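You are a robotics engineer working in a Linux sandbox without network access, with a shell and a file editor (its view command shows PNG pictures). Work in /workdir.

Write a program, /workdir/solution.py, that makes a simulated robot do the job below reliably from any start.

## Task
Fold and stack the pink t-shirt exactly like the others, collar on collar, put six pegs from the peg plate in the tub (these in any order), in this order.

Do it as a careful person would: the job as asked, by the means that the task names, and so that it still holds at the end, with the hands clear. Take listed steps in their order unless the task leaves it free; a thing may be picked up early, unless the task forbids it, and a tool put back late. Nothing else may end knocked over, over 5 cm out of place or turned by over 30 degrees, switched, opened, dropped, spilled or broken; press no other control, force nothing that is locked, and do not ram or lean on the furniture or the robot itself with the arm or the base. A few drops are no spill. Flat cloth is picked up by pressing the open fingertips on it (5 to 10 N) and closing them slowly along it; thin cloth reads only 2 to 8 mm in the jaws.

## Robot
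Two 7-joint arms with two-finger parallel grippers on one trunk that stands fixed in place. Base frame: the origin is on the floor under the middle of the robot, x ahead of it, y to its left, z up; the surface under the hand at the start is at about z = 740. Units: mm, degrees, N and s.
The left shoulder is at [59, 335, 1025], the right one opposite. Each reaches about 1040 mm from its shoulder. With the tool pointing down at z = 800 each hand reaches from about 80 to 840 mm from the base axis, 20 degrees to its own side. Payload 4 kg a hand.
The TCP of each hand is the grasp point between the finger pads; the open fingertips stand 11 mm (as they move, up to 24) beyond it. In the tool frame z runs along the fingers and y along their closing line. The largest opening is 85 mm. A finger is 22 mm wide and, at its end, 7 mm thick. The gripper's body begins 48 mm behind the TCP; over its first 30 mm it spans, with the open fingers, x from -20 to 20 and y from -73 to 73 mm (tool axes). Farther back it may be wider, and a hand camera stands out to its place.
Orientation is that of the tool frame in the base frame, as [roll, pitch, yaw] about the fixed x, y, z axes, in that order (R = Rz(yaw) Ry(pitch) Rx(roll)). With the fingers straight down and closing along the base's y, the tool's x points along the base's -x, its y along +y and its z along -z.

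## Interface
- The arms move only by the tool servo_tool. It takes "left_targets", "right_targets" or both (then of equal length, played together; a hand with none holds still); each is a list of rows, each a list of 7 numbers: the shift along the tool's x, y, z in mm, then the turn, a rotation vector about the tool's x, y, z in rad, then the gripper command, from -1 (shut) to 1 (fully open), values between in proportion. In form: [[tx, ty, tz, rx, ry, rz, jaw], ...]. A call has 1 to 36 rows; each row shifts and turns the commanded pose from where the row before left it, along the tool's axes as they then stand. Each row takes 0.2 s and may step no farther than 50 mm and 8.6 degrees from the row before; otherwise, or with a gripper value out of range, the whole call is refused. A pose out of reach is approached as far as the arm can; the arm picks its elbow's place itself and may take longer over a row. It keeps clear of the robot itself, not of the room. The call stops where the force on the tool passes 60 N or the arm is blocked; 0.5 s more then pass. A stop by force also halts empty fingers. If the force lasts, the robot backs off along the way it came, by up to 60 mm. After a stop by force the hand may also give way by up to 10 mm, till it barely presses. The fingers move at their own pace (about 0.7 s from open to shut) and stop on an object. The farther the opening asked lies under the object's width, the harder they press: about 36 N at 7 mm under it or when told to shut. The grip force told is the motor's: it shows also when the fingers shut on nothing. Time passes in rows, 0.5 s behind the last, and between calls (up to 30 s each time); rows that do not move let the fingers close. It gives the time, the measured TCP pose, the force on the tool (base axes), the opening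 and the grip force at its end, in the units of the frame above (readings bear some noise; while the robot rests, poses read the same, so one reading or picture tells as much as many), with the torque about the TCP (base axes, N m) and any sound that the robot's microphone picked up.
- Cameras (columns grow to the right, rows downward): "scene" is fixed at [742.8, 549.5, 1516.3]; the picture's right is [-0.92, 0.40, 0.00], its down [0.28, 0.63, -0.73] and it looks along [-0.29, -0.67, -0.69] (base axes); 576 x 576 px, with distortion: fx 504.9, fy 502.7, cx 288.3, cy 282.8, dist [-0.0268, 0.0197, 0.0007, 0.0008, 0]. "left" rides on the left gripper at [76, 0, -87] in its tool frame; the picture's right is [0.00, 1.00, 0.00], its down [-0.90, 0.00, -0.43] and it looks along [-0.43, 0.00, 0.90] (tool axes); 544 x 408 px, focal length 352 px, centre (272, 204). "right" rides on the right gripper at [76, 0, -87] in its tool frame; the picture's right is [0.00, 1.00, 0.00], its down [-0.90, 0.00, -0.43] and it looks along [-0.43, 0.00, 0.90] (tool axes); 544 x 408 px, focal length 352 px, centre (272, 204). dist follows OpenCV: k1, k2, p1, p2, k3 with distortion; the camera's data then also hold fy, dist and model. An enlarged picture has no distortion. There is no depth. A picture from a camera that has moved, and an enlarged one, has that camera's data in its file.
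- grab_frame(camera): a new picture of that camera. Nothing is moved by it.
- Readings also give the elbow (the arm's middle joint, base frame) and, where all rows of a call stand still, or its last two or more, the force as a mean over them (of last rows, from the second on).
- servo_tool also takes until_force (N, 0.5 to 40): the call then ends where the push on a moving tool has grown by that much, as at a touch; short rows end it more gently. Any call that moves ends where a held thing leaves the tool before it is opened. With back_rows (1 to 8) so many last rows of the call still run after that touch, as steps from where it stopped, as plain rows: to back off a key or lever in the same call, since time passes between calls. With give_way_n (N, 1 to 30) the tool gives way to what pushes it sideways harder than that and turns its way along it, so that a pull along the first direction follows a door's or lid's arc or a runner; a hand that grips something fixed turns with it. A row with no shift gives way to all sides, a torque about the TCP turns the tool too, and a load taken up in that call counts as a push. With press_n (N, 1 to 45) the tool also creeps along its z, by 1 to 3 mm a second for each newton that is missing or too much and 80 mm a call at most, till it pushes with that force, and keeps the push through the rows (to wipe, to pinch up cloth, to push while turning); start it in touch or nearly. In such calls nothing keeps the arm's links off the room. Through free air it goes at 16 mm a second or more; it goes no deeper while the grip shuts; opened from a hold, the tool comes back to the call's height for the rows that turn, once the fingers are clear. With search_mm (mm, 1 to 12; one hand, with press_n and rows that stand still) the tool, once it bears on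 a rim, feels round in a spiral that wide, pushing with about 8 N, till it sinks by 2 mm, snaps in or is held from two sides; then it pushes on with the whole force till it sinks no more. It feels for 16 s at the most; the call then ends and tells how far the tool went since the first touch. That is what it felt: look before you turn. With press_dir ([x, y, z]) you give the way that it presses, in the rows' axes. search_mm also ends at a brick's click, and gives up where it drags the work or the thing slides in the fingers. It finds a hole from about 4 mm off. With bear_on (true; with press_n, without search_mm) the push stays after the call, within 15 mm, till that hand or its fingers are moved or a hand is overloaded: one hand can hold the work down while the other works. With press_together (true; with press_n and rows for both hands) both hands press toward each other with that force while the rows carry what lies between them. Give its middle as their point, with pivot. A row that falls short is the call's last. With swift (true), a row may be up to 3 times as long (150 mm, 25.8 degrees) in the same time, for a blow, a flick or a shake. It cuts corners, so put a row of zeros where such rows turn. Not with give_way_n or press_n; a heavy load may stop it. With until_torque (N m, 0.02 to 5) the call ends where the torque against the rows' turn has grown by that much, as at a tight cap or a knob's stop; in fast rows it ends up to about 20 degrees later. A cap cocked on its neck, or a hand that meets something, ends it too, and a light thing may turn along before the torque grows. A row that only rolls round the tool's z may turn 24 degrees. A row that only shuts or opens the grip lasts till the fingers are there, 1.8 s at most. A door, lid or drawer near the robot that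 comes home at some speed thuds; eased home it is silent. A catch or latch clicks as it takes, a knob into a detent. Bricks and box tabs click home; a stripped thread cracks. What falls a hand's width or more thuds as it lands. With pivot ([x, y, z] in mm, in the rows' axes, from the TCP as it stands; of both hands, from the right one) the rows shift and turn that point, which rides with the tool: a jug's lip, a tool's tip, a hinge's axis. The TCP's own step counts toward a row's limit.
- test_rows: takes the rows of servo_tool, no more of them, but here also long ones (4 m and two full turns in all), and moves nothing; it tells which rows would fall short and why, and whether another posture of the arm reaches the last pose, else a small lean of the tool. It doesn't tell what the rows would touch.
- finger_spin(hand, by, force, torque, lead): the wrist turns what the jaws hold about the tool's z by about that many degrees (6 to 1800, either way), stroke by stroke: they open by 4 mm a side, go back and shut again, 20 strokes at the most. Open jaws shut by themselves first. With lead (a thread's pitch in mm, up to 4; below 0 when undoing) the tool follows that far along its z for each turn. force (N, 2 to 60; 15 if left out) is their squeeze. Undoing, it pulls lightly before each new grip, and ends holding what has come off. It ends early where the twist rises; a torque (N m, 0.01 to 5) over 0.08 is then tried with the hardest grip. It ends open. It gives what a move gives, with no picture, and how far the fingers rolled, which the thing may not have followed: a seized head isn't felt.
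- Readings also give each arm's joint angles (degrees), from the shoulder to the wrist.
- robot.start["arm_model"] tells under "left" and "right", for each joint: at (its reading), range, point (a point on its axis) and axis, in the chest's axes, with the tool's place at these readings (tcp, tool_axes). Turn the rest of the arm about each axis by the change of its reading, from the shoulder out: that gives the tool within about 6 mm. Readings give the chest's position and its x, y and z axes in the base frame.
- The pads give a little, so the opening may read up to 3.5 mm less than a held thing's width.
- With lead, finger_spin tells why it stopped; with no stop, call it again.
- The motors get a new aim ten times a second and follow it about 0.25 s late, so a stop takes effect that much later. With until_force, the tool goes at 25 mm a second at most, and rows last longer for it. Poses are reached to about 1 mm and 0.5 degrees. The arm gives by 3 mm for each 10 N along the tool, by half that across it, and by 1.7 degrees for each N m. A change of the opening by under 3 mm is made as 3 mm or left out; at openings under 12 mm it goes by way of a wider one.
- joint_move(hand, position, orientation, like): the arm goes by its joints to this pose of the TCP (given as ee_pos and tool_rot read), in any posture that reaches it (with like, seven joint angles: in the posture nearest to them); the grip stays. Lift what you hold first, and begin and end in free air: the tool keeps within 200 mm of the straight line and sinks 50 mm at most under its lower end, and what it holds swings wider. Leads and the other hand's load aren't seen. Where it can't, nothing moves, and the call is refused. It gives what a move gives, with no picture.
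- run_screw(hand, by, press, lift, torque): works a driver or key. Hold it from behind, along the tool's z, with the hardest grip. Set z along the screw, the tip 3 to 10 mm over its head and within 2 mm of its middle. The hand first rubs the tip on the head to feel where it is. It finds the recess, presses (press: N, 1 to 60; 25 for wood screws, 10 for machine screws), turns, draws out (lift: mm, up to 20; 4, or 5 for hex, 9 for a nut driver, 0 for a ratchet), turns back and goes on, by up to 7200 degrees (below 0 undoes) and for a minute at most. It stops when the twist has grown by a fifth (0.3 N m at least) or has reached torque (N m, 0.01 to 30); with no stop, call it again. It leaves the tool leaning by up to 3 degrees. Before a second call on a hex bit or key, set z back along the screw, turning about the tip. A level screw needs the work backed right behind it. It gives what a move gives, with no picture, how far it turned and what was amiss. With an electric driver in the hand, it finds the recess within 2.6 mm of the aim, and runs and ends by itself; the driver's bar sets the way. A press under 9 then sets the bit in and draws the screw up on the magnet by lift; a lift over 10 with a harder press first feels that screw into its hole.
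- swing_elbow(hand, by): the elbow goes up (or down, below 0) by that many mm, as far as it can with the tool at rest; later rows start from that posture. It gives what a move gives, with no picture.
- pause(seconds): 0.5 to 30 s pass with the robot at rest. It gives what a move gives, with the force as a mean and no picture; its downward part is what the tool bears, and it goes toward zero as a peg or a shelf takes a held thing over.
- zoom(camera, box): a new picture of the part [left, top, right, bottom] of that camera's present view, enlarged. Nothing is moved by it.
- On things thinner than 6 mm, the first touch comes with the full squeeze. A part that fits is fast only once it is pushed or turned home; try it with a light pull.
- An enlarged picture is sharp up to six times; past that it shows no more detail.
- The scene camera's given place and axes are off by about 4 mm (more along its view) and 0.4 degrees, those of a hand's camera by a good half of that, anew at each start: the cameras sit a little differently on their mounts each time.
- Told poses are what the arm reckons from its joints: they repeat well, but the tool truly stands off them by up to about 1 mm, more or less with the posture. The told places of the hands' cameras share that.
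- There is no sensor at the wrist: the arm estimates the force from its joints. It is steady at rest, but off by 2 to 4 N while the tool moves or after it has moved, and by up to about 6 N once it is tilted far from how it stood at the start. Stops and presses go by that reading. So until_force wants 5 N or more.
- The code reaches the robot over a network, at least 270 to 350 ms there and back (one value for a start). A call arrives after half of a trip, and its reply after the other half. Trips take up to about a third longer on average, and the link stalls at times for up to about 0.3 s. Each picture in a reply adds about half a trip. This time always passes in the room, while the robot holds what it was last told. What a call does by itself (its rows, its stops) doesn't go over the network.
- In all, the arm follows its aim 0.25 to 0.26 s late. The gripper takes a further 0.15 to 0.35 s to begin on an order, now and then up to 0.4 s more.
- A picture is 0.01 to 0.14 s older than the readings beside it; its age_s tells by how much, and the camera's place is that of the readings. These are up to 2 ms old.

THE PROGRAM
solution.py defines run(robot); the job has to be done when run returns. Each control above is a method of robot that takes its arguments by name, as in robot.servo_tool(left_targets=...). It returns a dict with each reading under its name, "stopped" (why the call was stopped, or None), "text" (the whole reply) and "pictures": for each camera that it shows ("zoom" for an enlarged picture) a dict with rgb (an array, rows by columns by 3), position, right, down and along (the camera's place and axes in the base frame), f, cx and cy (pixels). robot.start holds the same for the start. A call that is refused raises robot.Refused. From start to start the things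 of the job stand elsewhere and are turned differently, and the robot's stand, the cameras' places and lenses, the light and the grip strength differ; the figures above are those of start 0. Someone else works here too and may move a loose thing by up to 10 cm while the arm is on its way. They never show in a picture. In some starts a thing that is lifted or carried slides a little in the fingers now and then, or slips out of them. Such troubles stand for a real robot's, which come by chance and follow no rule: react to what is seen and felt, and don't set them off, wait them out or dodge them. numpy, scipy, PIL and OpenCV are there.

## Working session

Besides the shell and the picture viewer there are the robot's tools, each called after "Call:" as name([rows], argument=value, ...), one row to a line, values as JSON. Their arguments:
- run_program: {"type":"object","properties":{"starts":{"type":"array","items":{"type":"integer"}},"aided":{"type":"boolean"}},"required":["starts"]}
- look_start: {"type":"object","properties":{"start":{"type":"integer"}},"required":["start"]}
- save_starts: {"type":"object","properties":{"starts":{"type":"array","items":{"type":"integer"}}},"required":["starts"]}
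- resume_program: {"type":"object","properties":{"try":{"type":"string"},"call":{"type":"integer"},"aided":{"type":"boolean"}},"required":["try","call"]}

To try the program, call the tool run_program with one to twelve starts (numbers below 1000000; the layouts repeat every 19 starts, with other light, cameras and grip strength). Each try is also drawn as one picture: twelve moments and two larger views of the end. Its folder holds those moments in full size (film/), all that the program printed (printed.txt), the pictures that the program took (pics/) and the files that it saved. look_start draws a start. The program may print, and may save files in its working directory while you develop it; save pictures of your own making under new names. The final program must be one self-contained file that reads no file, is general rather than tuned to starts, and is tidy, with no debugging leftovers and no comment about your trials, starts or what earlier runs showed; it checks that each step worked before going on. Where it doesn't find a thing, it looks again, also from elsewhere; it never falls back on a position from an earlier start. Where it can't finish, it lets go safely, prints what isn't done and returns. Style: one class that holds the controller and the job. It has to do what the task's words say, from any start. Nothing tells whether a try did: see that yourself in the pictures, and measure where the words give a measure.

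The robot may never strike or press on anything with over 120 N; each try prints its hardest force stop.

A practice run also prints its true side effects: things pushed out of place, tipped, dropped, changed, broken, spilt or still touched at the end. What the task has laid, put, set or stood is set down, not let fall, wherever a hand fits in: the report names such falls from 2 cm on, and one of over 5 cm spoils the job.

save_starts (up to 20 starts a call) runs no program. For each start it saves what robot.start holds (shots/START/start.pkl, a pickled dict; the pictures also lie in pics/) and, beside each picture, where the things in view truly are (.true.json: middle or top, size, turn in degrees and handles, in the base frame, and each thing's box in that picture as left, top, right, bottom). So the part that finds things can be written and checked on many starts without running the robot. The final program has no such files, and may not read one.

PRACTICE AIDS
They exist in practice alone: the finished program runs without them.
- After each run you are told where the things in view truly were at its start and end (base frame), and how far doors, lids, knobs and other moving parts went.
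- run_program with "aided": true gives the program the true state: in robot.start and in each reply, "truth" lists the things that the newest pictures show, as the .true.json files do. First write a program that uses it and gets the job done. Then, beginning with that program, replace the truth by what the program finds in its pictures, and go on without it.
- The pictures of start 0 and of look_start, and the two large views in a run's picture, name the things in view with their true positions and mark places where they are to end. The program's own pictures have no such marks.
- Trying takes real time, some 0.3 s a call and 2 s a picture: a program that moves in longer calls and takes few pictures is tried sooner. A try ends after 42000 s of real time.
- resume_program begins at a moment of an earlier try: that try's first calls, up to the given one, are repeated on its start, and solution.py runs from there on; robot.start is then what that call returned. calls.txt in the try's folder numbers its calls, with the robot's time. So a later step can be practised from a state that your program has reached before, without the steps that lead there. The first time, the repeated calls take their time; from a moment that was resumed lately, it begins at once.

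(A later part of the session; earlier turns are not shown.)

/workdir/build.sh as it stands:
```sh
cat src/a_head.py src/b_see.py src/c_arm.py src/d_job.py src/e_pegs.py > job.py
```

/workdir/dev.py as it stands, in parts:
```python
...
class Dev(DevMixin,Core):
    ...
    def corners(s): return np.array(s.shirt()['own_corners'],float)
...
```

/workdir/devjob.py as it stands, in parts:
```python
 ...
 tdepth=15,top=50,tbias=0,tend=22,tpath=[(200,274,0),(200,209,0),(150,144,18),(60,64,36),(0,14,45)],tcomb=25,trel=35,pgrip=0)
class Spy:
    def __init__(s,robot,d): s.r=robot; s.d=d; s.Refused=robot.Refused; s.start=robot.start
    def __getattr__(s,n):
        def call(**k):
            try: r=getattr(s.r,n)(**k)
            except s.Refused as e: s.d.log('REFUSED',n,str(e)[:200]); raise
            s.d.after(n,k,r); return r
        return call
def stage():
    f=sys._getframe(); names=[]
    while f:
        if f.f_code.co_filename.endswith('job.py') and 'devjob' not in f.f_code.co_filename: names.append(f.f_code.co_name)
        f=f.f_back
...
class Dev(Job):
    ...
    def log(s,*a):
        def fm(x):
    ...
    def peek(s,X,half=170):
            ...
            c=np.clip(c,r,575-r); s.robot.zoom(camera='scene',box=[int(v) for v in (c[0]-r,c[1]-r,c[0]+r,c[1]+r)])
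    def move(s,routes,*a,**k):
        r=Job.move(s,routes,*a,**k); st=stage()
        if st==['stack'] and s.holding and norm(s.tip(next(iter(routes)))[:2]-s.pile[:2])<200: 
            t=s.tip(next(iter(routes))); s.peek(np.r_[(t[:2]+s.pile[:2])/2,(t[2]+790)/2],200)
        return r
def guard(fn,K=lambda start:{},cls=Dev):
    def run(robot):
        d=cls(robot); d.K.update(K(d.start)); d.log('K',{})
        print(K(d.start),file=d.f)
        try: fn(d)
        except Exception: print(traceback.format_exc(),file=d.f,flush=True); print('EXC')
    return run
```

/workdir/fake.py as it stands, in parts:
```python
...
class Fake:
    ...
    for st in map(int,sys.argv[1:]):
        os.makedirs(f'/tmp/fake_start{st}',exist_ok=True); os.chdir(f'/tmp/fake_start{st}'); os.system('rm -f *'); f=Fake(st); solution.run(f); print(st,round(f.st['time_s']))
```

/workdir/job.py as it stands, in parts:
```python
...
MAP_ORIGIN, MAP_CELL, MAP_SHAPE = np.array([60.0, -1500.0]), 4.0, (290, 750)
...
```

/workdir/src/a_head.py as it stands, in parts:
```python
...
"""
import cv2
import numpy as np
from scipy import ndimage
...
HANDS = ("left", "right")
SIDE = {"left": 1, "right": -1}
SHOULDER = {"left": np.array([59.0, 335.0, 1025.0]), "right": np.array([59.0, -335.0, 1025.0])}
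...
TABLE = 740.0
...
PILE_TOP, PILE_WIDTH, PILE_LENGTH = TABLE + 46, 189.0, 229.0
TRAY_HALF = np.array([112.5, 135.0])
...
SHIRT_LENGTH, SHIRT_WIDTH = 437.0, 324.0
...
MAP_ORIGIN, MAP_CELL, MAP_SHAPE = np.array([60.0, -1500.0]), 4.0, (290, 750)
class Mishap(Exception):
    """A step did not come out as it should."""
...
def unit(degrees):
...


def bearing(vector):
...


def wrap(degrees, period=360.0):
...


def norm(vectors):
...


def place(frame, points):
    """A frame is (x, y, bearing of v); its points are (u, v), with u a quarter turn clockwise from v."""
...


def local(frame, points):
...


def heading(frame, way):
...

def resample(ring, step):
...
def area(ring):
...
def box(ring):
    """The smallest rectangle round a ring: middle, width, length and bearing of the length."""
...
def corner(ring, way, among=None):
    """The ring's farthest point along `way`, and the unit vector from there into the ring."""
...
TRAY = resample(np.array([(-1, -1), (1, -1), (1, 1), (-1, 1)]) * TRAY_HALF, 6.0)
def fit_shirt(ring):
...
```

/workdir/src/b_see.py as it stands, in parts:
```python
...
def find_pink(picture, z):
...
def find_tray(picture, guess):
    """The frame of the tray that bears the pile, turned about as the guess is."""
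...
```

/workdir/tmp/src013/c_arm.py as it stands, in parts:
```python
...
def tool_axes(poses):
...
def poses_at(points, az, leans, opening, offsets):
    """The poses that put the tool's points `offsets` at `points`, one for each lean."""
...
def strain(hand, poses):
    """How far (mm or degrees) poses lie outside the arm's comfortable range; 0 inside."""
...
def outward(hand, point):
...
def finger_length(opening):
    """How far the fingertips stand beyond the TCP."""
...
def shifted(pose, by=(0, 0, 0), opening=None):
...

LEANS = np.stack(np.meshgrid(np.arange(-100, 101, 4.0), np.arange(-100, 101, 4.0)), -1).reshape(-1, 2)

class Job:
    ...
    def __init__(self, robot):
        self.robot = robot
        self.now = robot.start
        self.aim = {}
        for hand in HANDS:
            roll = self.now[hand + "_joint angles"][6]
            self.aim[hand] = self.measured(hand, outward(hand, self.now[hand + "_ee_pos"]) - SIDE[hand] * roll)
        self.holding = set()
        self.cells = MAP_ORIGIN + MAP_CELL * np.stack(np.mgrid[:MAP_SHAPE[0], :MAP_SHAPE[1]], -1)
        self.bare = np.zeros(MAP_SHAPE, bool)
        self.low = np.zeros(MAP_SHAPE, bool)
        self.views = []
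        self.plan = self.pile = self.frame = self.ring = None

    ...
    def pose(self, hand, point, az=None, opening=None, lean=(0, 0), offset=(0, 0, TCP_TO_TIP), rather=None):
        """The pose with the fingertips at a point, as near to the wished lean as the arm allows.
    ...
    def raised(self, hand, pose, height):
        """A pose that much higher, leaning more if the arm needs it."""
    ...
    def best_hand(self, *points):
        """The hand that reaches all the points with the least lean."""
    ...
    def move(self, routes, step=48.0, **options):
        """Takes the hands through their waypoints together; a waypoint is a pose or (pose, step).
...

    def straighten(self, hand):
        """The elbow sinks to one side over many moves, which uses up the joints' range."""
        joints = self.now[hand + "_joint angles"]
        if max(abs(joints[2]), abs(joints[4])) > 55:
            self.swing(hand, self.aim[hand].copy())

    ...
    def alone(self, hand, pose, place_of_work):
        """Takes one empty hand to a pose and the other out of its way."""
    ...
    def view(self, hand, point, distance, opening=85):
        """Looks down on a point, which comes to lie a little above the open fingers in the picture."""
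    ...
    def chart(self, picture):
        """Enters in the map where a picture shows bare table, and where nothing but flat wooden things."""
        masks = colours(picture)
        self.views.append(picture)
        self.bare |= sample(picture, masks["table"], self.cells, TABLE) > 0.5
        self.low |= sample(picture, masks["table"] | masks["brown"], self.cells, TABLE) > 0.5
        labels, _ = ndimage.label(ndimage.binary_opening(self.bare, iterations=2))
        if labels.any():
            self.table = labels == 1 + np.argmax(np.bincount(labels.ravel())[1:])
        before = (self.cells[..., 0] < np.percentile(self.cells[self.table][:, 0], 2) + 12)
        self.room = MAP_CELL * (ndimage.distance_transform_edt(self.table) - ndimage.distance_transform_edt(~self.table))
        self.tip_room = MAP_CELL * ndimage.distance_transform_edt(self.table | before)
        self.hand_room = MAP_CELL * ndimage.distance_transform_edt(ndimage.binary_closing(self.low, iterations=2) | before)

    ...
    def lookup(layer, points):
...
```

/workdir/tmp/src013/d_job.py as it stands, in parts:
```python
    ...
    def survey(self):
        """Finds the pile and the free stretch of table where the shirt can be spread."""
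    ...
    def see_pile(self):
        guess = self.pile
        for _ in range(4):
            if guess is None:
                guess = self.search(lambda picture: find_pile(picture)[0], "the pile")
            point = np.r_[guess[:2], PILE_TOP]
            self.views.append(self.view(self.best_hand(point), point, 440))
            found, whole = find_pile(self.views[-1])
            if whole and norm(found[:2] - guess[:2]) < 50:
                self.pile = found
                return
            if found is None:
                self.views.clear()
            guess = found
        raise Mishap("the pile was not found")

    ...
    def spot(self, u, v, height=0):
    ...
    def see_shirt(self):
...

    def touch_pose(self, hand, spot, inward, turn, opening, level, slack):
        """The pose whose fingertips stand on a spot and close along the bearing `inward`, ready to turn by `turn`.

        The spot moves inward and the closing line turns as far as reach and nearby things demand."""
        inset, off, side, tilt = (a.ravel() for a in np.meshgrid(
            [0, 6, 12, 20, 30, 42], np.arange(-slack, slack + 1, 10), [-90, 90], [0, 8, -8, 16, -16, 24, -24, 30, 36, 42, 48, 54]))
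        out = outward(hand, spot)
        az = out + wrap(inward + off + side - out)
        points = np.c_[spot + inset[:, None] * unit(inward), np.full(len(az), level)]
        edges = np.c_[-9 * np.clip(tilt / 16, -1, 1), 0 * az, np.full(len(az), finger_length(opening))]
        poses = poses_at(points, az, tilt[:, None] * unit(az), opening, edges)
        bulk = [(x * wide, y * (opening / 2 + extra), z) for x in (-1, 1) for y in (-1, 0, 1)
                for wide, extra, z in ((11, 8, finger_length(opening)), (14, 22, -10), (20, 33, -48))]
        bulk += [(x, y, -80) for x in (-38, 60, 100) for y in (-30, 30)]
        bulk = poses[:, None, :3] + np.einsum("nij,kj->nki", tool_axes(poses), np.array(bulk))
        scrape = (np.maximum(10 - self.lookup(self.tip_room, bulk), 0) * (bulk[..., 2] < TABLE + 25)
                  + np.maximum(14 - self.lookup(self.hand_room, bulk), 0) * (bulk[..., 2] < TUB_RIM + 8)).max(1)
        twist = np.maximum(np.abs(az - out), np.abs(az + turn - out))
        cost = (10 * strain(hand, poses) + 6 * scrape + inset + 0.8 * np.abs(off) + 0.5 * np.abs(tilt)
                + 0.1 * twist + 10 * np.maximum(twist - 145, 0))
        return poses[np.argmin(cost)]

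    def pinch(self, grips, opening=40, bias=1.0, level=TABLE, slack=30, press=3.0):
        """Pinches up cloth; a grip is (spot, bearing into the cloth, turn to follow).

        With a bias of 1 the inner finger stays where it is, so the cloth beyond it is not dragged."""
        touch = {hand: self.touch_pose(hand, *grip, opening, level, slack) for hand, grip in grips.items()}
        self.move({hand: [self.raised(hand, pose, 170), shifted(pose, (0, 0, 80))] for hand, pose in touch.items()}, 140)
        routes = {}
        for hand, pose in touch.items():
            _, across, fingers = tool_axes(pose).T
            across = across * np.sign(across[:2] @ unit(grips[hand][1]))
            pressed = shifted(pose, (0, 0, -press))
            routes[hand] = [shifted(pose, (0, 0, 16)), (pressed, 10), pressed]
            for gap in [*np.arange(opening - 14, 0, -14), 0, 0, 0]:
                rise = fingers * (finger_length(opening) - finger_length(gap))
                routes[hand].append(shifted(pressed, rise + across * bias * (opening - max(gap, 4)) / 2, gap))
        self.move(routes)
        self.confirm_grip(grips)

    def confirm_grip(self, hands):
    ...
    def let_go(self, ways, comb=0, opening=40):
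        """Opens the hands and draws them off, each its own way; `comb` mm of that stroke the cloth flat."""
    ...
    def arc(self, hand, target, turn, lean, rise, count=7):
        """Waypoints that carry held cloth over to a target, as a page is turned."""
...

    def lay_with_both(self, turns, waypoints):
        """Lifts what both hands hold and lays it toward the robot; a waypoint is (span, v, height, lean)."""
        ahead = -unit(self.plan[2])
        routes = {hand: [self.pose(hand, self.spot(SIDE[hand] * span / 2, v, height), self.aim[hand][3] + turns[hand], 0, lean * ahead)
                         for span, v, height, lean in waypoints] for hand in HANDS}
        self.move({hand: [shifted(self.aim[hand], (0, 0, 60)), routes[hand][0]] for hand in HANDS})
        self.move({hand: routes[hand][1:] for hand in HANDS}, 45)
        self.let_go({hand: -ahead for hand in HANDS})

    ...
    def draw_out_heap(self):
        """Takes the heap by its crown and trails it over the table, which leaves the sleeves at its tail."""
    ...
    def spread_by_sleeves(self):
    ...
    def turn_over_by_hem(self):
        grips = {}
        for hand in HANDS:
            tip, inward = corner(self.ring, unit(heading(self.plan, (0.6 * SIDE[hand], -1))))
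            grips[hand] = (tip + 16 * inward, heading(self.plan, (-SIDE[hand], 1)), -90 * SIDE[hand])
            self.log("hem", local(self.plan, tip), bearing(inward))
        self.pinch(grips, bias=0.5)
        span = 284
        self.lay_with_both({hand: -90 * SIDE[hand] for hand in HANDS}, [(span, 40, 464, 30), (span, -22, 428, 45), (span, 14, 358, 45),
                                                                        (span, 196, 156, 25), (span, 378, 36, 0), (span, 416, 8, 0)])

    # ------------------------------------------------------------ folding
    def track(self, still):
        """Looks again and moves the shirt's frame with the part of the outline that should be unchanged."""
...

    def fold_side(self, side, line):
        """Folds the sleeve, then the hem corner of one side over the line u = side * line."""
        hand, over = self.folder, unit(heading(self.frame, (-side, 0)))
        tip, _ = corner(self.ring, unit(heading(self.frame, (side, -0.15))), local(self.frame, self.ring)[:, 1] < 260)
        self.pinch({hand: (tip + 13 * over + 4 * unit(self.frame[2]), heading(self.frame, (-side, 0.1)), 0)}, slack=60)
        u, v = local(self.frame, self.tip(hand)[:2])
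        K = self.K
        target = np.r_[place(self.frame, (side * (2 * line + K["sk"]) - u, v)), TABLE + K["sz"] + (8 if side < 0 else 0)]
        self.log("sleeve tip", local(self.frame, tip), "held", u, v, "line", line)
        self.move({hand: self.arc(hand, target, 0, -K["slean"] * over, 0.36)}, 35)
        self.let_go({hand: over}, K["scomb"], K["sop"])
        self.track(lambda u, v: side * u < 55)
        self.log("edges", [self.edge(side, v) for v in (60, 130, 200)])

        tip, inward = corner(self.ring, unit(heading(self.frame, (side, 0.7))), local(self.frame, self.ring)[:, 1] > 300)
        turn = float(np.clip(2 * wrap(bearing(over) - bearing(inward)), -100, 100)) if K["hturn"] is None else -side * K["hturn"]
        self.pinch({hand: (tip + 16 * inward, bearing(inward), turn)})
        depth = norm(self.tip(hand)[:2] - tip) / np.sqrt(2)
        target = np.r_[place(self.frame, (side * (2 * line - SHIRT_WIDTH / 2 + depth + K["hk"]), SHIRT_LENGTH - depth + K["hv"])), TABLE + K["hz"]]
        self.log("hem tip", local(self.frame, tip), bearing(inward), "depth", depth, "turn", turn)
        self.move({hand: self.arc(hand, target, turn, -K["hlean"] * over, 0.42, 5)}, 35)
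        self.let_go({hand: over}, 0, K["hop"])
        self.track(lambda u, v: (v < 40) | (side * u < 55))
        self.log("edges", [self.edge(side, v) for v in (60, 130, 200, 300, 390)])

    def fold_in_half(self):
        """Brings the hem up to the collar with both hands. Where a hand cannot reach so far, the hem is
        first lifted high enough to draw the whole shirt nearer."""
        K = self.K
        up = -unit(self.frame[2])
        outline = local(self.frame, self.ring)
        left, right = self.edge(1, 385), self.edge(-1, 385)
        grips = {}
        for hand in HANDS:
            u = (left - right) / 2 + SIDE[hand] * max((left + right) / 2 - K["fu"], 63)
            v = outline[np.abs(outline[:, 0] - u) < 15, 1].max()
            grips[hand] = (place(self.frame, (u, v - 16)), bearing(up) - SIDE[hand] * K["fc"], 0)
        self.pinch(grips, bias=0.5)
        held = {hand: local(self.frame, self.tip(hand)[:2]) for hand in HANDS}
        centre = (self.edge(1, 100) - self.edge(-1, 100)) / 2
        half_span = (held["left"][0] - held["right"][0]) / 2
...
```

```bash
cd /workdir; python3 - <<'E'
s=open('src/d_job.py').read()
def sub(a,b):
    global s
    assert s.count(a)==1,a; s=s.replace(a,b)
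# map
c=open('src/c_arm.py').read()
c=c.replace('''        before = (self.cells[..., 0] < np.percentile(self.cells[self.table][:, 0], 2) + 12)
        self.room = MAP_CELL * (ndimage.distance_transform_edt(self.table) - ndimage.distance_transform_edt(~self.table))
''','''        self.front = np.percentile(self.cells[self.table][:, 0], 2)
        before = self.cells[..., 0] < self.front + 12
        self.room = clearance(self.table)
''').replace('''LEANS = np''','''def clearance(free):
    """For each cell of a map, how far it lies inside the free part (below 0: outside)."""
    return MAP_CELL * (ndimage.distance_transform_edt(free) - ndimage.distance_transform_edt(~free))


LEANS = np''').replace('self.plan = self.pile = self.frame','self.plan = self.pile = self.tray = self.frame')
c=c.replace('''    def straighten(self, hand):''','''    def straighten(self, hand, limit=55):''').replace('abs(joints[4])) > 55','abs(joints[4])) > limit')
open('src/c_arm.py','w').write(c)
sub('''            if whole and norm(found[:2] - guess[:2]) < 50:
                self.pile = found
                return
''','''            tray = find_tray(self.views[-1], found) if whole and norm(found[:2] - guess[:2]) < 50 else None
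            if tray is not None:
                self.pile, self.tray = found, tray
                return
''')
sub('''    def touch_pose(self, hand, spot, inward, turn, opening, level, slack):''','''    def touch_pose(self, hand, spot, inward, turn, opening, level, slack, beside):''')
sub('''        The spot moves inward and the closing line turns as far as reach and nearby things demand."""''',
'''        The spot moves inward and the closing line turns as far as reach and nearby things demand.
        With the other hand close `beside` it, the wrist leans away, the more so if its camera faces that hand."""''')
sub('''        return poses[np.argmin(cost)]

    def pinch''','''        for other in beside:
            facing = unit(az) @ (other - spot) > 0
            cost += 10 * np.maximum(np.where(facing, 30 - tilt, 16 + tilt), 0)
        return poses[np.argmin(cost)]

    def pinch''')
sub('''        touch = {hand: self.touch_pose(hand, *grip, opening, level, slack) for hand, grip in grips.items()}
''','''        touch = {}
        for hand, grip in grips.items():
            beside = [other[0] for other in grips.values() if 0 < norm(other[0] - grip[0]) < 230]
            touch[hand] = self.touch_pose(hand, *grip, opening, level, slack, beside)
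''')
sub('''        span = 284
        self.lay_with_both({hand: -90 * SIDE[hand] for hand in HANDS}, [(span, 40, 464, 30), (span, -22, 428, 45), (span, 14, 358, 45),
                                                                        (span, 196, 156, 25), (span, 378, 36, 0), (span, 416, 8, 0)])
''','''        self.lay_with_both({hand: -90 * SIDE[hand] for hand in HANDS}, [(284, *point) for point in self.K["hem"]], self.K["hemstep"])
''')
sub('def lay_with_both(self, turns, waypoints):','def lay_with_both(self, turns, waypoints, step=45):')
sub('''routes[hand][1:] for hand in HANDS}, 45)''','''routes[hand][1:] for hand in HANDS}, step)''')
s=s[:s.index('    def fold_side(')]+'''    def fold_side(self, side, line):
        """Folds one side in, so that the outline there comes to lie at u = side * line."""
        K = self.K
        hand, over = self.folder, unit(heading(self.frame, (-side, 0)))
        tip, _ = corner(self.ring, unit(heading(self.frame, (side, -0.15))), local(self.frame, self.ring)[:, 1] < 260)
        self.pinch({hand: (tip + 13 * over + 4 * unit(self.frame[2]), heading(self.frame, (-side, 0.1)), 0)}, slack=60)
        u, v = local(self.frame, self.tip(hand)[:2])
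        target = np.r_[place(self.frame, (side * (2 * line + K["sk"]) - u, v)), TABLE + (18 if side > 0 else 26)]
        self.log("sleeve tip", local(self.frame, tip), "held", u, v, "line", line)
        self.move({hand: self.arc(hand, target, 0, -45 * over, 0.36)}, 35)
        self.let_go({hand: over}, 0, 28)
        self.track(lambda u, v: side * u < 55)
        self.log("edges", [self.edge(side, v) for v in (60, 130, 200, 300, 400)])

        edge = self.edge(side, 405)
        if edge < line + K["hskip"]:
            return
        tip, inward = corner(self.ring, unit(heading(self.frame, (side, 0.7))), local(self.frame, self.ring)[:, 1] > 300)
        turn = -side * 90 * np.clip((edge - line) / 50, 0, 1)
        self.pinch({hand: (tip + 16 * inward, bearing(inward), turn)})
        depth = norm(self.tip(hand)[:2] - tip) / np.sqrt(2)
        unfolded = min(SHIRT_WIDTH / 2, edge + 0.4 * (edge - line))
        target = np.r_[place(self.frame, (side * (2 * line - unfolded + depth), SHIRT_LENGTH - depth)), TABLE + 16]
        self.log("hem tip", local(self.frame, tip), bearing(inward), "depth", depth, "turn", turn)
        self.move({hand: self.arc(hand, target, turn, -35 * over, 0.42, 5)}, 35)
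        self.let_go({hand: over}, 0, 28)
        self.track(lambda u, v: (v < 40) | (side * u < 55))
        self.log("edges", [self.edge(side, v) for v in (60, 130, 200, 300, 400)])

    def pinch_near_end(self, frame, turns, level=TABLE, **options):
        """Takes the end of the shirt that a frame's v points to by its two corners. Gives the places held."""
        outline = local(frame, self.ring)
        end = outline[outline[:, 1] > outline[:, 1].max() - 60, 0]
        grips = {}
        for hand in HANDS:
            u = (end.max() + end.min()) / 2 + SIDE[hand] * max(np.ptp(end) / 2 - self.K["fu"], 63)
            v = outline[np.abs(outline[:, 0] - u) < 12, 1].max()
            grips[hand] = (place(frame, (u, v - 16)), frame[2] + 180, turns[hand])
        self.pinch(grips, level=level, slack=10, **options)
        return np.array([local(frame, self.tip(hand)[:2]) for hand in HANDS])

    def fold_in_half(self):
        """Brings the hem up to the collar with both hands. Where a hand cannot reach so far, the hem is
        first lifted high enough to draw the whole shirt nearer."""
        K = self.K
        up = -unit(self.frame[2])
        held = self.pinch_near_end(self.frame, dict.fromkeys(HANDS, 0), bias=0.5)
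        centre, half_span = (self.edge(1, 100) - self.edge(-1, 100)) / 2, np.ptp(held[:, 0]) / 2
        leans = {hand: self.aim[hand][4:6] + 25 * up for hand in HANDS}
        for draw in (0, 70, 100, 130, 160, 190):
            ends = {hand: np.r_[place(self.frame, (centre + SIDE[hand] * half_span, K["fv"] + draw)), TABLE + 24] for hand in HANDS}
            if all(norm(self.pose(hand, ends[hand], lean=leans[hand])[4:6]) < 64 for hand in HANDS):
                break
        self.log("half", held, centre, "draw", draw)
        if draw:
            self.move({hand: [self.pose(hand, self.tip(hand) + (0, 0, height), lean=self.aim[hand][4:6])
                              for height in (60, 72 + 1.13 * draw, 150)] for hand in HANDS}, 30)
        self.move({hand: self.arc(hand, ends[hand], 0, leans[hand], 0.2 if draw else 0.36, 8) for hand in HANDS}, 35)
        self.let_go({hand: up for hand in HANDS}, K["fcomb"], 34)

    def see_packet(self):
        """The frame of the folded shirt (its middle, with v toward the fold) and its width and length."""
        self.see_shirt()
        centre, _, _, along = box(self.ring)
        packet = np.r_[centre, self.frame[2] + wrap(along - self.frame[2], 90)]
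        size = np.ptp(local(packet, self.ring), axis=0)
        self.log("packet", packet, size, "in frame", local(self.frame, self.ring).min(0), local(self.frame, self.ring).max(0))
        return packet, size

    # ------------------------------------------------------------ stacking

    def plan_tray(self, packet, size):
        """The tray's way to where both hands can lay the shirt on it: it slides, turns on the spot and slides on."""
        home = self.tray
        free = self.table | (np.abs(local(home, self.cells)) < TRAY_HALF + 22).all(-1) | (np.abs(self.cells[..., 0] - self.front + 15) < 35)
        room = clearance(ndimage.binary_closing(free, iterations=4) & (np.abs(local(packet, self.cells)) > size / 2).any(-1))
        spots = self.cells[::4, ::4][room[::4, ::4] > 90]
        parts = np.linspace(0, 1, 9)[1:, None, None]

        def trouble(frames):
            crowding = np.maximum(20 - self.lookup(room, place(frames[..., None, :], TRAY[::3])).min(-1), 0)
            reach = norm(place(frames, (0, TRAY_HALF[1])) - SHOULDER["right"][:2])
            return 5 * crowding + 0.5 * np.maximum(310 - reach, 0) + 0.2 * np.maximum(reach - 700, 0)

        options = []
        for yaw in range(-180, -75, 10):
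            ends, turns = np.c_[spots, np.full(len(spots), yaw)], np.c_[spots, np.full(len(spots), home[2])]
            cost = trouble(ends) + 0.02 * norm(spots - home[:2])
            for hand in HANDS:
                for v, most in ((148, 900), (-92, 810)):
                    tips = place(ends, (SIDE[hand] * 66, v))
                    reach = norm(tips - SHOULDER[hand][:2])
                    cost += np.maximum(reach - most, 0) + 0.5 * np.maximum(340 - reach, 0) + 0.5 * np.maximum(310 - tips[:, 0], 0)
            end = ends[np.argmin(cost)]
            legs = [(home, turns), (turns, ends), (ends, end)]
            detour = sum(trouble(a + parts * (b - a)).max(0) + 0.02 * norm((b - a)[:, :2]) for a, b in legs)
            best = np.argmin(detour)
            options.append((cost.min() + detour[best], [turns[best], ends[best], end]))
        self.log("tray plans", [option[0] for option in options])
        return min(options, key=lambda option: option[0])[1]

    @staticmethod
    def rim_poses(trays, grip, gap, inside):
        """Poses astride the rim at the tray's collar end, the inner finger so far inside it."""
        u, twist, *lean = grip
        depth = 0.5 + (gap + 7) * np.sin(np.radians(abs(lean[1]))) + 11 * np.sin(np.radians(abs(lean[0])))
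        points = np.c_[place(trays, (u, TRAY_HALF[1] - inside)), np.full(len(trays), TABLE + max(depth, 4.5))]
        inner = (0, -np.sin(np.radians(twist)) * gap / 2, finger_length(gap))
        return poses_at(points, trays[:, 2] + twist, place(trays * [0, 0, 1], lean), gap, [inner])

    def slide_tray(self, way):
        """Takes the tray by its rim and slides it through the frames of `way`."""
        hand, trays = "right", [self.tray + [0, 0, way[0][2] - self.tray[2] - wrap(way[0][2] - self.tray[2])]]
        for goal in way:
            change = goal - trays[-1]
            trays.extend(np.linspace(trays[-1], goal, 2 + int(max(norm(change[:2]) / 40, abs(change[2]) / 7)))[1:])
        trays = np.array(trays)

        def effort(grip):
            poses = self.rim_poses(trays, grip, 4, 4)
            twist = np.abs(poses[:, 3] - [outward(hand, pose) for pose in poses]).max()
            return 3 * strain(hand, poses).max() + 0.5 * abs(grip[2]) + 2 * (grip[3] + 12) + 0.1 * twist + 5 * max(twist - 135, 0)

        grip = min(product((-78, 78), (-270, -90, 90, 270), range(-36, 37, 12), (-12, -4)), key=effort)
        self.log("tray", trays[0], *way, "grip", grip, effort(grip))
        astride, held = self.rim_poses(trays[:1], grip, 26, 12)[0], self.rim_poses(trays, grip, 4, 4)
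        held[:, 6] = 0
        self.alone(hand, self.raised(hand, astride, 160), astride)
        self.straighten(hand, 30)
        self.move({hand: [self.raised(hand, astride, 75), shifted(astride, (0, 0, 20))]})
        if not self.move({hand: astride}, 8, until_force=10) and self.aim[hand][2] > astride[2] + 3:
            self.move({hand: self.raised(hand, astride, 120)})
            raise Mishap("the fingers did not get round the tray's rim")
        self.move({hand: [(astride + held[0]) / 2, held[0], held[0], held[0]]})
        self.confirm_grip([hand])
        self.move({hand: list(held[1:])}, 25)
        self.holding = set()
        astride = self.rim_poses(trays[-1:], grip, 20, 8)[0]
        self.move({hand: [astride, astride, (shifted(astride, (0, 0, 25)), 15), self.raised(hand, astride, 110)]})
        self.pile = np.r_[place(trays[-1], local(trays[0], self.pile[:2])), self.pile[2] + trays[-1, 2] - trays[0, 2]]
        self.tray = trays[-1]

    def transfer(self, packet, size):
        """Lifts the folded shirt by its fold and draws it over the collar end of the pile, which turns it face up."""
        K = self.K
        turn = wrap(self.pile[2] - packet[2])
        held = self.pinch_near_end(packet, {hand: turn - outward(hand, self.pile) + outward(hand, packet) for hand in HANDS},
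                                   opening=K["top"], bias=K["tbias"])
        offsets = {hand: spot - (0, held[:, 1].mean()) for hand, spot in zip(HANDS, held)}
        pinched = {hand: self.aim[hand] for hand in HANDS}
        start = np.r_[place(packet, (0, held[:, 1].mean())), packet[2]]
        end = np.r_[place(self.pile, (0, K["tend"] - (PILE_LENGTH + size[1]) / 4)), packet[2] + turn]
        self.log("transfer", held, "turn", turn)

        def carry(stations):
            """A station is the frame between the hands, its height, and how far the fingers trail."""
            return {hand: [self.pose(hand, np.r_[place(frame, offsets[hand]), z], pinched[hand][3] + frame[2] - start[2], 0,
                                     place(frame * [0, 0, 1], local(start * [0, 0, 1], pinched[hand][4:6]) + (0, trail)))
                           for frame, z, trail in stations] for hand in HANDS}

        def along(frame, v):
            return np.r_[place(frame, (0, v)), frame[2]]

        top, beyond = PILE_TOP + 245, along(end, K["tpath"][0][0])
        self.move(carry([(along(start, -25), TABLE + 80, 0), (along(start, -90), TABLE + 230, 0)]
                        + [(frame, top, 0) for frame in np.linspace(along(start, -60), beyond, 7)]), 40)
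        self.peek_hang()
        self.move(carry([(along(end, v), PILE_TOP + height, trail) for v, height, trail in K["tpath"]]), 30)
        self.let_go(dict.fromkeys(HANDS, -unit(end[2])), K["tcomb"], 32)

    def see_stack(self):
        """Looks at the pile with the pink shirt on it. Gives how far the shirt's four sides lie beyond the pile's."""
        point = np.r_[self.pile[:2], PILE_TOP]
        picture = self.view(self.best_hand(point), point, 440)
        self.ring, _ = find_pink(picture, PILE_TOP + 10)
        tray = find_tray(picture, self.tray)
        if tray is None or self.ring is None:
            raise Mishap("the shirt is not on the pile")
        self.log("tray moved", tray - self.tray)
        self.pile = np.r_[place(tray, local(self.tray, self.pile[:2])), self.pile[2] + tray[2] - self.tray[2]]
        self.tray = tray
        outline = local(self.pile, self.ring)
        beyond = np.array([-outline.min(0), outline.max(0)]) - (PILE_WIDTH / 2, PILE_LENGTH / 2)
        self.log("stacked", self.pile, beyond, "fill", area(self.ring) / np.prod(box(self.ring)[1:3]))
        return beyond

    def stack(self):
        """The pile stands out of one hand's reach and faces away, so its tray is fetched and put back afterwards."""
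        self.see_pile()
        home = self.tray
        way = self.plan_tray(*self.see_packet())
        self.slide_tray(way)
        self.see_pile()
        self.transfer(*self.see_packet())
        self.see_stack()
        self.slide_tray([way[1], way[0], home])
        self.see_stack()

    def do_shirt(self):
        self.draw_out_heap()
        self.see_shirt()
        self.spread_by_sleeves()
        self.see_shirt()
        self.turn_over_by_hem()
        self.see_shirt()
        self.frame, misfit = fit_shirt(self.ring)
        self.log("fit", self.frame - self.plan, misfit.mean())
        if misfit.mean() > 14:
            raise Mishap("the shirt does not lie flat")
        line = self.K["line"]
        self.fold_side(1, line)
        first = np.mean([self.edge(1, v) for v in (130, 250, 380)])
        self.fold_side(-1, line + np.clip(0.5 * (line - first), -10, 10))
        self.fold_in_half()
        self.stack()

'''
open('src/d_job.py','w').write(s)
a=open('src/a_head.py').read().replace('import cv2\n','from itertools import product\n\nimport cv2\n'); open('src/a_head.py','w').write(a)
d=open('devjob.py').read()
d=d[:d.index('K0=')]+'''K0=dict(span=400,sk=-6,line=92,hskip=14,fu=28,fv=80,fcomb=25,hemstep=45,
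 hem=[(-12,470,35),(-10,425,45),(45,400,45),(130,345,40),(260,215,25),(370,70,0),(416,8,0)],
 top=46,tbias=0,tend=20,tpath=[(245,190,0),(190,172,0),(100,105,0),(40,52,0),(0,14,0)],tcomb=0)
'''+d[d.index('class Spy'):]
i=d.index('    def move(s,routes'); j=d.index('def guard')
d=d[:i]+'''    def peek_hang(s):
        t=(s.tip('left')+s.tip('right'))/2; s.peek(t-(0,0,100),220)
'''+d[j:]
open('devjob.py','w').write(d)
E
sh build.sh; cat dev.py | grep -n "OFF" | head -3; ls runs/013_start1/*.pkl runs/009_start0/*.pkl | xargs -n1 basename | tr '\n' ' '; ls runs
```

```text
3:OFF={0:(0,0),1:(-50,0),2:(-50,0),3:(0,50),4:(-100,250),5:(0,350),6:(100,-150),7:(-50,300),8:(0,150),9:(-50,100),10:(-100,450),11:(0,-250),12:(-50,0),13:(-50,0),14:(0,100),15:(50,100),16:(-50,100),17:(50,0),18:(0,50)}
6:        s.t0=time.time(); s.f=open('log.txt','a'); s.start=int(re.search(r'start(\d+)',os.getcwd()).group(1)); s.off=np.array(OFF[s.start%19],float); s.np=0; s.tag=''; s.ncall=0
p00s.pkl p01s.pkl p02s.pkl p03s.pkl p04pile.pkl p05patch.pkl p06pegs.pkl p00_survey.pkl p01_survey.pkl p02_survey.pkl p03_survey.pkl p04_survey.pkl p05_survey.pkl p06_draw_out_heap.pkl p07_see_shirt.pkl p08_see_shirt.pkl p09_see_shirt.pkl p10_fold_side.pkl p11_fold_side.pkl p12_fold_side.pkl p13_fold_side.pkl p14_fold_in_half.pkl p15_stack.pkl p16_stack.pkl p17_stack.pkl 002_start0
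003_start0
004_start0
005_start0
005_start1
005_start12
005_start13
005_start17
005_start2
006_start0
006_start19
006_start38
006_start57
007_start0
007_start19
007_start38
007_start57
007_start76
007_start95
008_start0
008_start11
008_start114
008_start133
008_start152
008_start171
008_start19
008_start38
008_start57
008_start6
008_start76
008_start95
009_start0
009_start1
009_start10
009_start11
009_start2
009_start3
009_start4
009_start5
009_start6
009_start7
009_start8
009_start9
010_start12
010_start13
010_start14
010_start15
010_start16
010_start17
010_start18
011_start0
011_start10
011_start11
011_start2
011_start4
011_start6
012_start13
012_start17
013_start0
013_start1
013_start10
013_start11
013_start15
013_start16
013_start2
013_start3
013_start4
013_start5
013_start6
013_start8
014_start0
014_start17
014_start18
```

```bash
cd /workdir; cat > tmp/dry2.py <<'E'
import sys,os; sys.path.insert(0,'/workdir')
from fake import *; from devjob import *; import devjob
SPH=np.array([(0,0,10,15),(0,0,-30,28),(0,0,-80,40),(0,0,-140,45),(0,0,-220,48),(0,0,-310,55),(80,0,-90,28)],float)
def body(h,p):
    ax=tool_axes(p); pts=[np.r_[p[:3]+ax@s[:3],s[3]] for s in SPH]; w=p[:3]-310*ax[:,2]; a=w-SHOULDER[h]; d=np.clip(norm(a),110,734); l=a/norm(a); up=np.array([0,0,1])-l[2]*l; up/=norm(up)
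    t=(d*d+421**2-314**2)/(2*d); e=SHOULDER[h]+t*l+np.sqrt(max(421**2-t*t,0))*up
    pts+=[np.r_[w+(e-w)*k,50] for k in(.33,.66,1)]+[np.r_[e+(SHOULDER[h]-e)*k,55] for k in(.25,.5,.75,1)]; return np.array(pts)
class D(Dev):
    syn=None; worst={}
    def see_shirt(s): s.ring=resample(place(s.frame,s.syn),1.)
    def see_pile(s):
        if s.syn is None: Dev.see_pile(s)
    def see_stack(s): pass
    def peek(s,*a): pass
    def straighten(s,*a): pass
    def plan_tray(s,*a): s.way=Dev.plan_tray(s,*a); s.home=s.tray; return s.way
    def move(s,routes,*a,**k):
        routes={h:r if isinstance(r,list) else [r] for h,r in routes.items()}; st='.'.join(stage()[-2:]); last=dict(s.aim)
        if s.syn is not None:
          for i in range(max(map(len,routes.values()))):
            nxt=dict(last)
            for h,r in routes.items(): g=r[min(i,len(r)-1)]; nxt[h]=g[0] if isinstance(g,tuple) else g
            for t in(.25,.5,.75,1):
                P={h:last[h]+(nxt[h]-last[h])*t for h in HANDS}; A,B=(body(h,P[h]) for h in HANDS)
                gap=(norm(A[:,None,:3]-B[None,:,:3])-A[:,None,3]-B[None,:,3]).min(); w=s.worst.setdefault(st,[999,0,0,0])
                w[0]=min(w[0],gap); w[1]=max(w[1],*(strain(h,P[h]) for h in HANDS)); w[2]=max(w[2],*(abs(P[h][3]-outward(h,P[h])) for h in HANDS)); w[3]=max(w[3],*(norm(P[h][4:6]) for h in routes))
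            last=nxt
        return Dev.move(s,routes,*a,**k)
ims=[]
for st in map(int,sys.argv[1:] or range(19)):
    os.makedirs(f'/tmp/fake_start{st}',exist_ok=True); os.chdir(f'/tmp/fake_start{st}'); os.system('rm -f *'); f=Fake(st); d=D(f); d.worst={}
    so=sys.stdout; sys.stdout=open('/dev/null','w')
    d.survey(); d.frame=d.plan+[-6,-4,-1]
    d.syn=[(-95,5),(95,5),(95,437),(-95,437)]; d.see_shirt(); d.view_patch=lambda *a:None
    d.alone(d.folder,d.pose(d.folder,d.spot(0,300,500),0,85,(25,0)),d.spot(0,190))
    d.fold_in_half(); d.syn=[(-97,5),(97,5),(97,232),(-97,232)]; d.stack(); sys.stdout=so
    L=open('log.txt').read().split('\n')
    print(st,[l for l in L if l.startswith('> tray [')][0][7:],[l for l in L if l.startswith('> half')][0][-8:],'|',*(f'{k[-14:]}:g{v[0]:.0f},s{v[1]:.0f},t{v[2]:.0f},l{v[3]:.0f}' for k,v in d.worst.items() if v[0]<15 or v[1]>8 or v[2]>142 or v[3]>80))
    im=np.dstack([d.table*200]*3).astype(np.uint8); px=lambda p:np.rint((np.asarray(p)[...,:2]-MAP_ORIGIN)/MAP_CELL).astype(np.int32)[...,::-1].copy()
    for fr,c in zip([d.home,*d.way],[(0,150,0),(255,150,0),(255,150,0),(0,0,255)]): cv2.polylines(im,[px(place(fr,TRAY))],True,c,1); cv2.circle(im,tuple(map(int,px(place(fr,(0,135))))),3,c,-1)
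    cv2.polylines(im,[px(d.ring)],True,(255,0,255),1)
    for h in HANDS: cv2.circle(im,tuple(map(int,px(SHOULDER[h]))),5,(0,255,255),-1)
    y0=int((-1100+f.off[1]+1500)/4); im=im[:230,y0:y0+300][::-1,::-1].copy(); cv2.putText(im,str(st),(2,12),0,.5,(0,255,0),1); ims.append(im)
while len(ims)%5: ims.append(0*ims[0])
cv2.imwrite('/workdir/tmp/v.png',np.vstack([np.hstack(ims[i:i+5]) for i in range(0,len(ims),5)]))
E
time python3 tmp/dry2.py
```

```text
0 [488 -731 26] [428 -652 26] [428 -652 -80] [380 -364 -80] grip [78 -90 12 -12] 30 0 draw 0 | ide_tray.alone:g-90,s0,t137,l39 stack.transfer:g-95,s0,t86,l48 ransfer.let_go:g-73,s0,t81,l22
1 [438 -697 -9] [396 -620 -9] [396 -620 -120] [364 -556 -120] grip [-78 90 0 -12] 11 0 draw 0 | ide_tray.alone:g-49,s0,t111,l39 stack.transfer:g-38,s0,t83,l68 ransfer.let_go:g-49,s0,t42,l30
2 [438 -642 -24] [428 -620 -24] [428 -620 -120] [380 -540 -120] grip [-78 90 0 -12] 9 0 draw 0 | ide_tray.alone:g-41,s0,t95,l39 stack.transfer:g-36,s0,t86,l64 ransfer.let_go:g-34,s0,t39,l30
3 [488 -652 -11] [428 -636 -11] [428 -636 -80] [380 -364 -80] grip [-78 90 0 -12] 10 0 draw 0 | ide_tray.alone:g-90,s0,t103,l39 stack.transfer:g-95,s0,t83,l48 ransfer.let_go:g-73,s0,t81,l22
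4 [370 -434 6] [380 -380 6] [380 -380 -90] [380 -380 -90] grip [-78 90 0 -12] 10 0 draw 0 | near_end.pinch:g74,s12,t110,l54 ide_tray.alone:g-59,s0,t97,l55 stack.transfer:g-92,s0,t109,l47 ransfer.let_go:g-53,s0,t70,l22
5 [495 -395 -23] [476 -364 -23] [476 -364 -100] [476 -364 -100] grip [-78 90 0 -12] 7 0 draw 0 | ide_tray.alone:g5,s0,t112,l39 stack.transfer:g-72,s0,t118,l53 ransfer.let_go:g7,s0,t50,l30
6 [590 -811 -16] [524 -908 -16] [524 -908 -90] [460 -396 -90] grip [-78 90 -12 -4] 584  draw 70 | in_half.let_go:g96,s16,t66,l51 ide_tray.alone:g-74,s9,t107,l59 ack.slide_tray:g560,s183,t115,l27 stack.transfer:g-75,s0,t71,l67 ransfer.let_go:g-49,s0,t65,l38
7 [400 -390 -12] [412 -380 -12] [412 -380 -100] [412 -380 -100] grip [-78 90 0 -12] 8 0 draw 0 | ide_tray.alone:g-22,s0,t100,l39 stack.transfer:g-95,s0,t116,l47 ransfer.let_go:g-14,s0,t57,l30
8 [455 -535 -2] [460 -460 -2] [460 -460 -130] [460 -444 -130] grip [-78 90 0 -12] 10 0 draw 0 | stack.transfer:g-28,s0,t103,l45
9 [383 -656 0.43] [380 -556 0.43] [380 -556 -130] [380 -508 -130] grip [-78 90 0 -12] 12 0 draw 0 | stack.transfer:g-40,s0,t90,l52
10 [369 -205 -0.24] [380 -204 -0.24] [380 -204 -90] [380 -204 -90] grip [-78 90 0 -12] 7 0 draw 0 | stack.transfer:g-70,s0,t131,l54
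11 [471 -897 23] [444 -940 23] [444 -940 -110] [780 4 -110] grip [-78 90 -12 -4] 642 0 draw 0 | ide_tray.alone:g74,s7,t154,l64 ack.slide_tray:g386,s163,t158,l17 ransfer.let_go:g73,s12,t46,l54
12 [446 -656 -25] [444 -604 -25] [444 -604 -170] [444 -572 -170] grip [-78 90 0 -12] 9 0 draw 0 |
13 [430 -684 18] [444 -620 18] [444 -620 -170] [460 -556 -170] grip [-78 90 0 -12] 13 0 draw 0 |
14 [462 -635 -14] [444 -572 -14] [444 -572 -120] [428 -508 -120] grip [-78 90 0 -12] 10 0 draw 0 | ide_tray.alone:g-2,s0,t101,l39 stack.transfer:g-35,s0,t90,l60 ransfer.let_go:g-1,s0,t36,l30
15 [510 -582 3] [508 -572 3] [508 -572 -130] [492 -444 -130] grip [-78 90 -12 -12] 17 0 draw 0 | stack.transfer:g-37,s0,t99,l47
16 [417 -540 -21] [412 -508 -21] [412 -508 -130] [412 -476 -130] grip [-78 90 0 -12] 9 0 draw 0 | stack.transfer:g-30,s0,t96,l50
17 [549 -706 25] [476 -700 25] [476 -700 -90] [412 -364 -90] grip [-78 90 -12 -4] 61 0 draw 0 | ide_tray.alone:g-53,s0,t137,l39 stack.transfer:g-98,s0,t78,l49 ransfer.let_go:g-39,s0,t68,l30
18 [449 -644 9] [428 -604 9] [428 -604 -80] [380 -348 -80] grip [-78 90 0 -12] 12 0 draw 0 | ide_tray.alone:g-84,s0,t121,l39 stack.transfer:g-94,s0,t84,l47 ransfer.let_go:g-70,s0,t81,l22
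real	0m47.849s
user	0m46.914s
sys	0m1.060s
```

View /workdir/tmp/v.png

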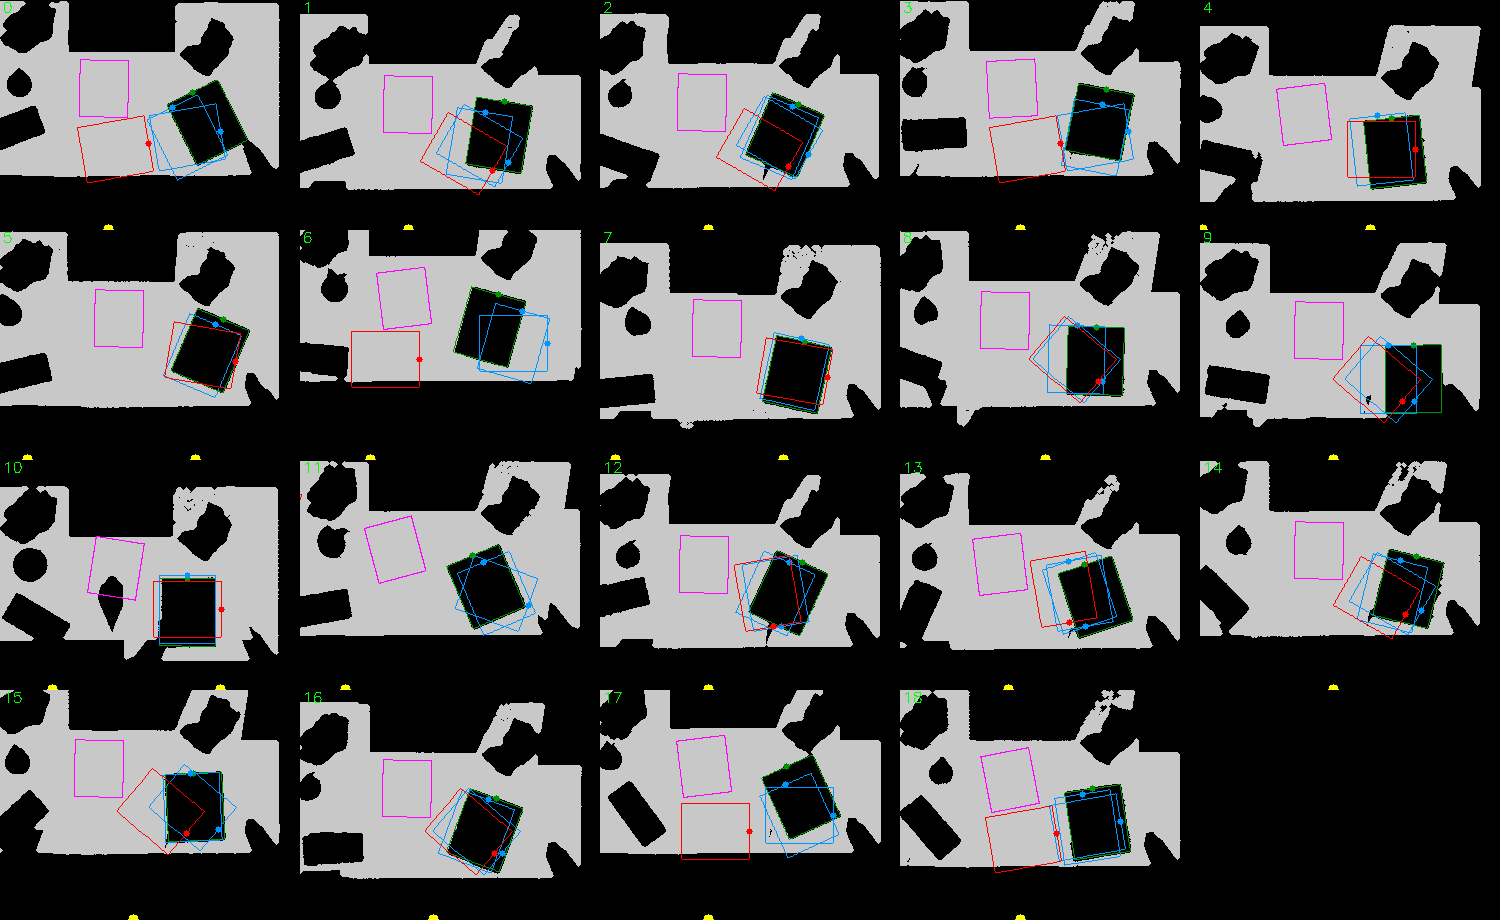

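```bash
cd /workdir; python3 - <<'E'
s=open('src/d_job.py').read()
i=s.index('        spots = self.cells[::4'); j=s.index('        self.log("tray plans"')
s=s[:i]+'''        spots = self.cells[::3, ::3][room[::3, ::3] > 90]
        spots = spots[local(packet, spots)[:, 0] < 120]
        parts = np.linspace(0, 1, 13)[1:, None, None]

        def trouble(frames, u):
            crowding = np.maximum(20 - self.lookup(room, place(frames[..., None, :], TRAY[::4])).min(-1), 0)
            wrist = norm(place(frames, (u, TRAY_HALF[1] + 60)) - SHOULDER["right"][:2])
            return 4 * crowding + np.maximum(285 - wrist, 0) + 0.3 * np.maximum(wrist - 700, 0)

        options = []
        for yaw, u in product(range(-190, -135, 10), (-78, 78)):
            ends, turns = np.c_[spots, np.full(len(spots), yaw)], np.c_[spots, np.full(len(spots), home[2])]
            cost = trouble(ends, u) + 0.02 * norm(spots - home[:2]) + 0.4 * abs(yaw + 175)
            for hand, (v, most) in product(HANDS, ((148, 970), (-92, 920))):
                tips = place(ends, (SIDE[hand] * 66, v))
                reach = norm(tips - SHOULDER[hand][:2])
                cost += np.maximum(reach - most, 0) + 0.15 * np.maximum(reach - most + 120, 0) + 0.5 * np.maximum(240 - tips[:, 0], 0)
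            end = ends[np.argmin(cost)]
            legs = [(home, turns), (turns, ends), (ends, end)]
            detour = sum(trouble(a + parts * (b - a), u).max(0) + 0.02 * norm((b - a)[:, :2]) for a, b in legs)
            best = np.argmin(detour)
            options.append((cost.min() + detour[best], [turns[best], ends[best], end]))
'''+s[j:]
s=s.replace('''self.let_go(dict.fromkeys(HANDS, -unit(end[2])), K["tcomb"], 32)''','''self.let_go({hand: unit(heading(end, (0.5 * SIDE[hand], -1))) for hand in HANDS}, K["tcomb"], 32)''')
open('src/d_job.py','w').write(s)
E
sh build.sh; time python3 tmp/dry2.py
```

```text
0 [488 -731 26] [432 -624 26] [432 -624 -180] [396 -552 -180] grip [-78 90 0 -12] 57 0 draw 0 | ide_tray.alone:g69,s1,t143,l50 ack.slide_tray:g560,s0,t144,l12
1 [438 -697 -9] [408 -624 -9] [408 -624 -180] [384 -564 -180] grip [-78 90 0 -12] 11 0 draw 0 |
2 [438 -642 -24] [420 -600 -24] [420 -600 -180] [396 -540 -180] grip [-78 90 0 -12] 9 0 draw 0 |
3 [488 -652 -11] [456 -612 -11] [456 -612 -180] [396 -540 -180] grip [-78 90 0 -12] 10 0 draw 0 |
4 [370 -434 6] [384 -480 6] [384 -480 -170] [408 -456 -170] grip [-78 90 0 -12] 10 0 draw 0 | near_end.pinch:g74,s12,t110,l54
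5 [495 -395 -23] [480 -360 -23] [480 -360 -160] [492 -372 -160] grip [-78 90 0 -12] 7 0 draw 0 |
6 [590 -811 -16] [516 -756 -16] [516 -756 -170] [468 -468 -170] grip [78 90 36 -4] 366  draw 70 | in_half.let_go:g96,s16,t66,l51 ide_tray.alone:g99,s9,t116,l59 ack.slide_tray:g560,s111,t117,l49
7 [400 -390 -12] [408 -408 -12] [408 -408 -160] [408 -408 -160] grip [-78 90 0 -12] 8 0 draw 0 |
8 [455 -535 -2] [444 -456 -2] [444 -456 -170] [444 -420 -170] grip [-78 90 0 -12] 10 0 draw 0 |
9 [383 -656 0.43] [396 -564 0.43] [396 -564 -170] [396 -528 -170] grip [-78 90 0 -12] 12 0 draw 0 |
10 [369 -205 -0.24] [384 -312 -0.24] [384 -312 -140] [396 -312 -140] grip [-78 90 0 -12] 8 0 draw 0 | stack.transfer:g64,s0,t168,l56
11 [471 -897 23] [432 -816 23] [432 -816 -170] [384 -576 -170] grip [-78 90 -12 -4] 296 0 draw 0 | ide_tray.alone:g103,s1,t154,l64 ack.slide_tray:g560,s54,t154,l13 stack.transfer:g11,s0,t50,l59
12 [446 -656 -25] [420 -612 -25] [420 -612 -170] [396 -564 -170] grip [-78 90 0 -12] 9 0 draw 0 |
13 [430 -684 18] [420 -648 18] [420 -648 -170] [396 -564 -170] grip [-78 90 0 -12] 13 0 draw 0 |
14 [462 -635 -14] [432 -576 -14] [432 -576 -170] [408 -528 -170] grip [-78 90 0 -12] 10 0 draw 0 |
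15 [510 -582 3] [480 -504 3] [480 -504 -170] [456 -444 -170] grip [-78 90 0 -12] 11 0 draw 0 |
16 [417 -540 -21] [408 -516 -21] [408 -516 -170] [396 -480 -170] grip [-78 90 0 -12] 9 0 draw 0 |
17 [549 -706 25] [480 -600 25] [480 -600 -180] [444 -564 -180] grip [-78 90 0 -12] 36 0 draw 0 |
18 [449 -644 9] [432 -612 9] [432 -612 -180] [396 -540 -180] grip [-78 90 0 -12] 12 0 draw 0 |
real	0m55.305s
user	0m54.454s
sys	0m1.111s
```

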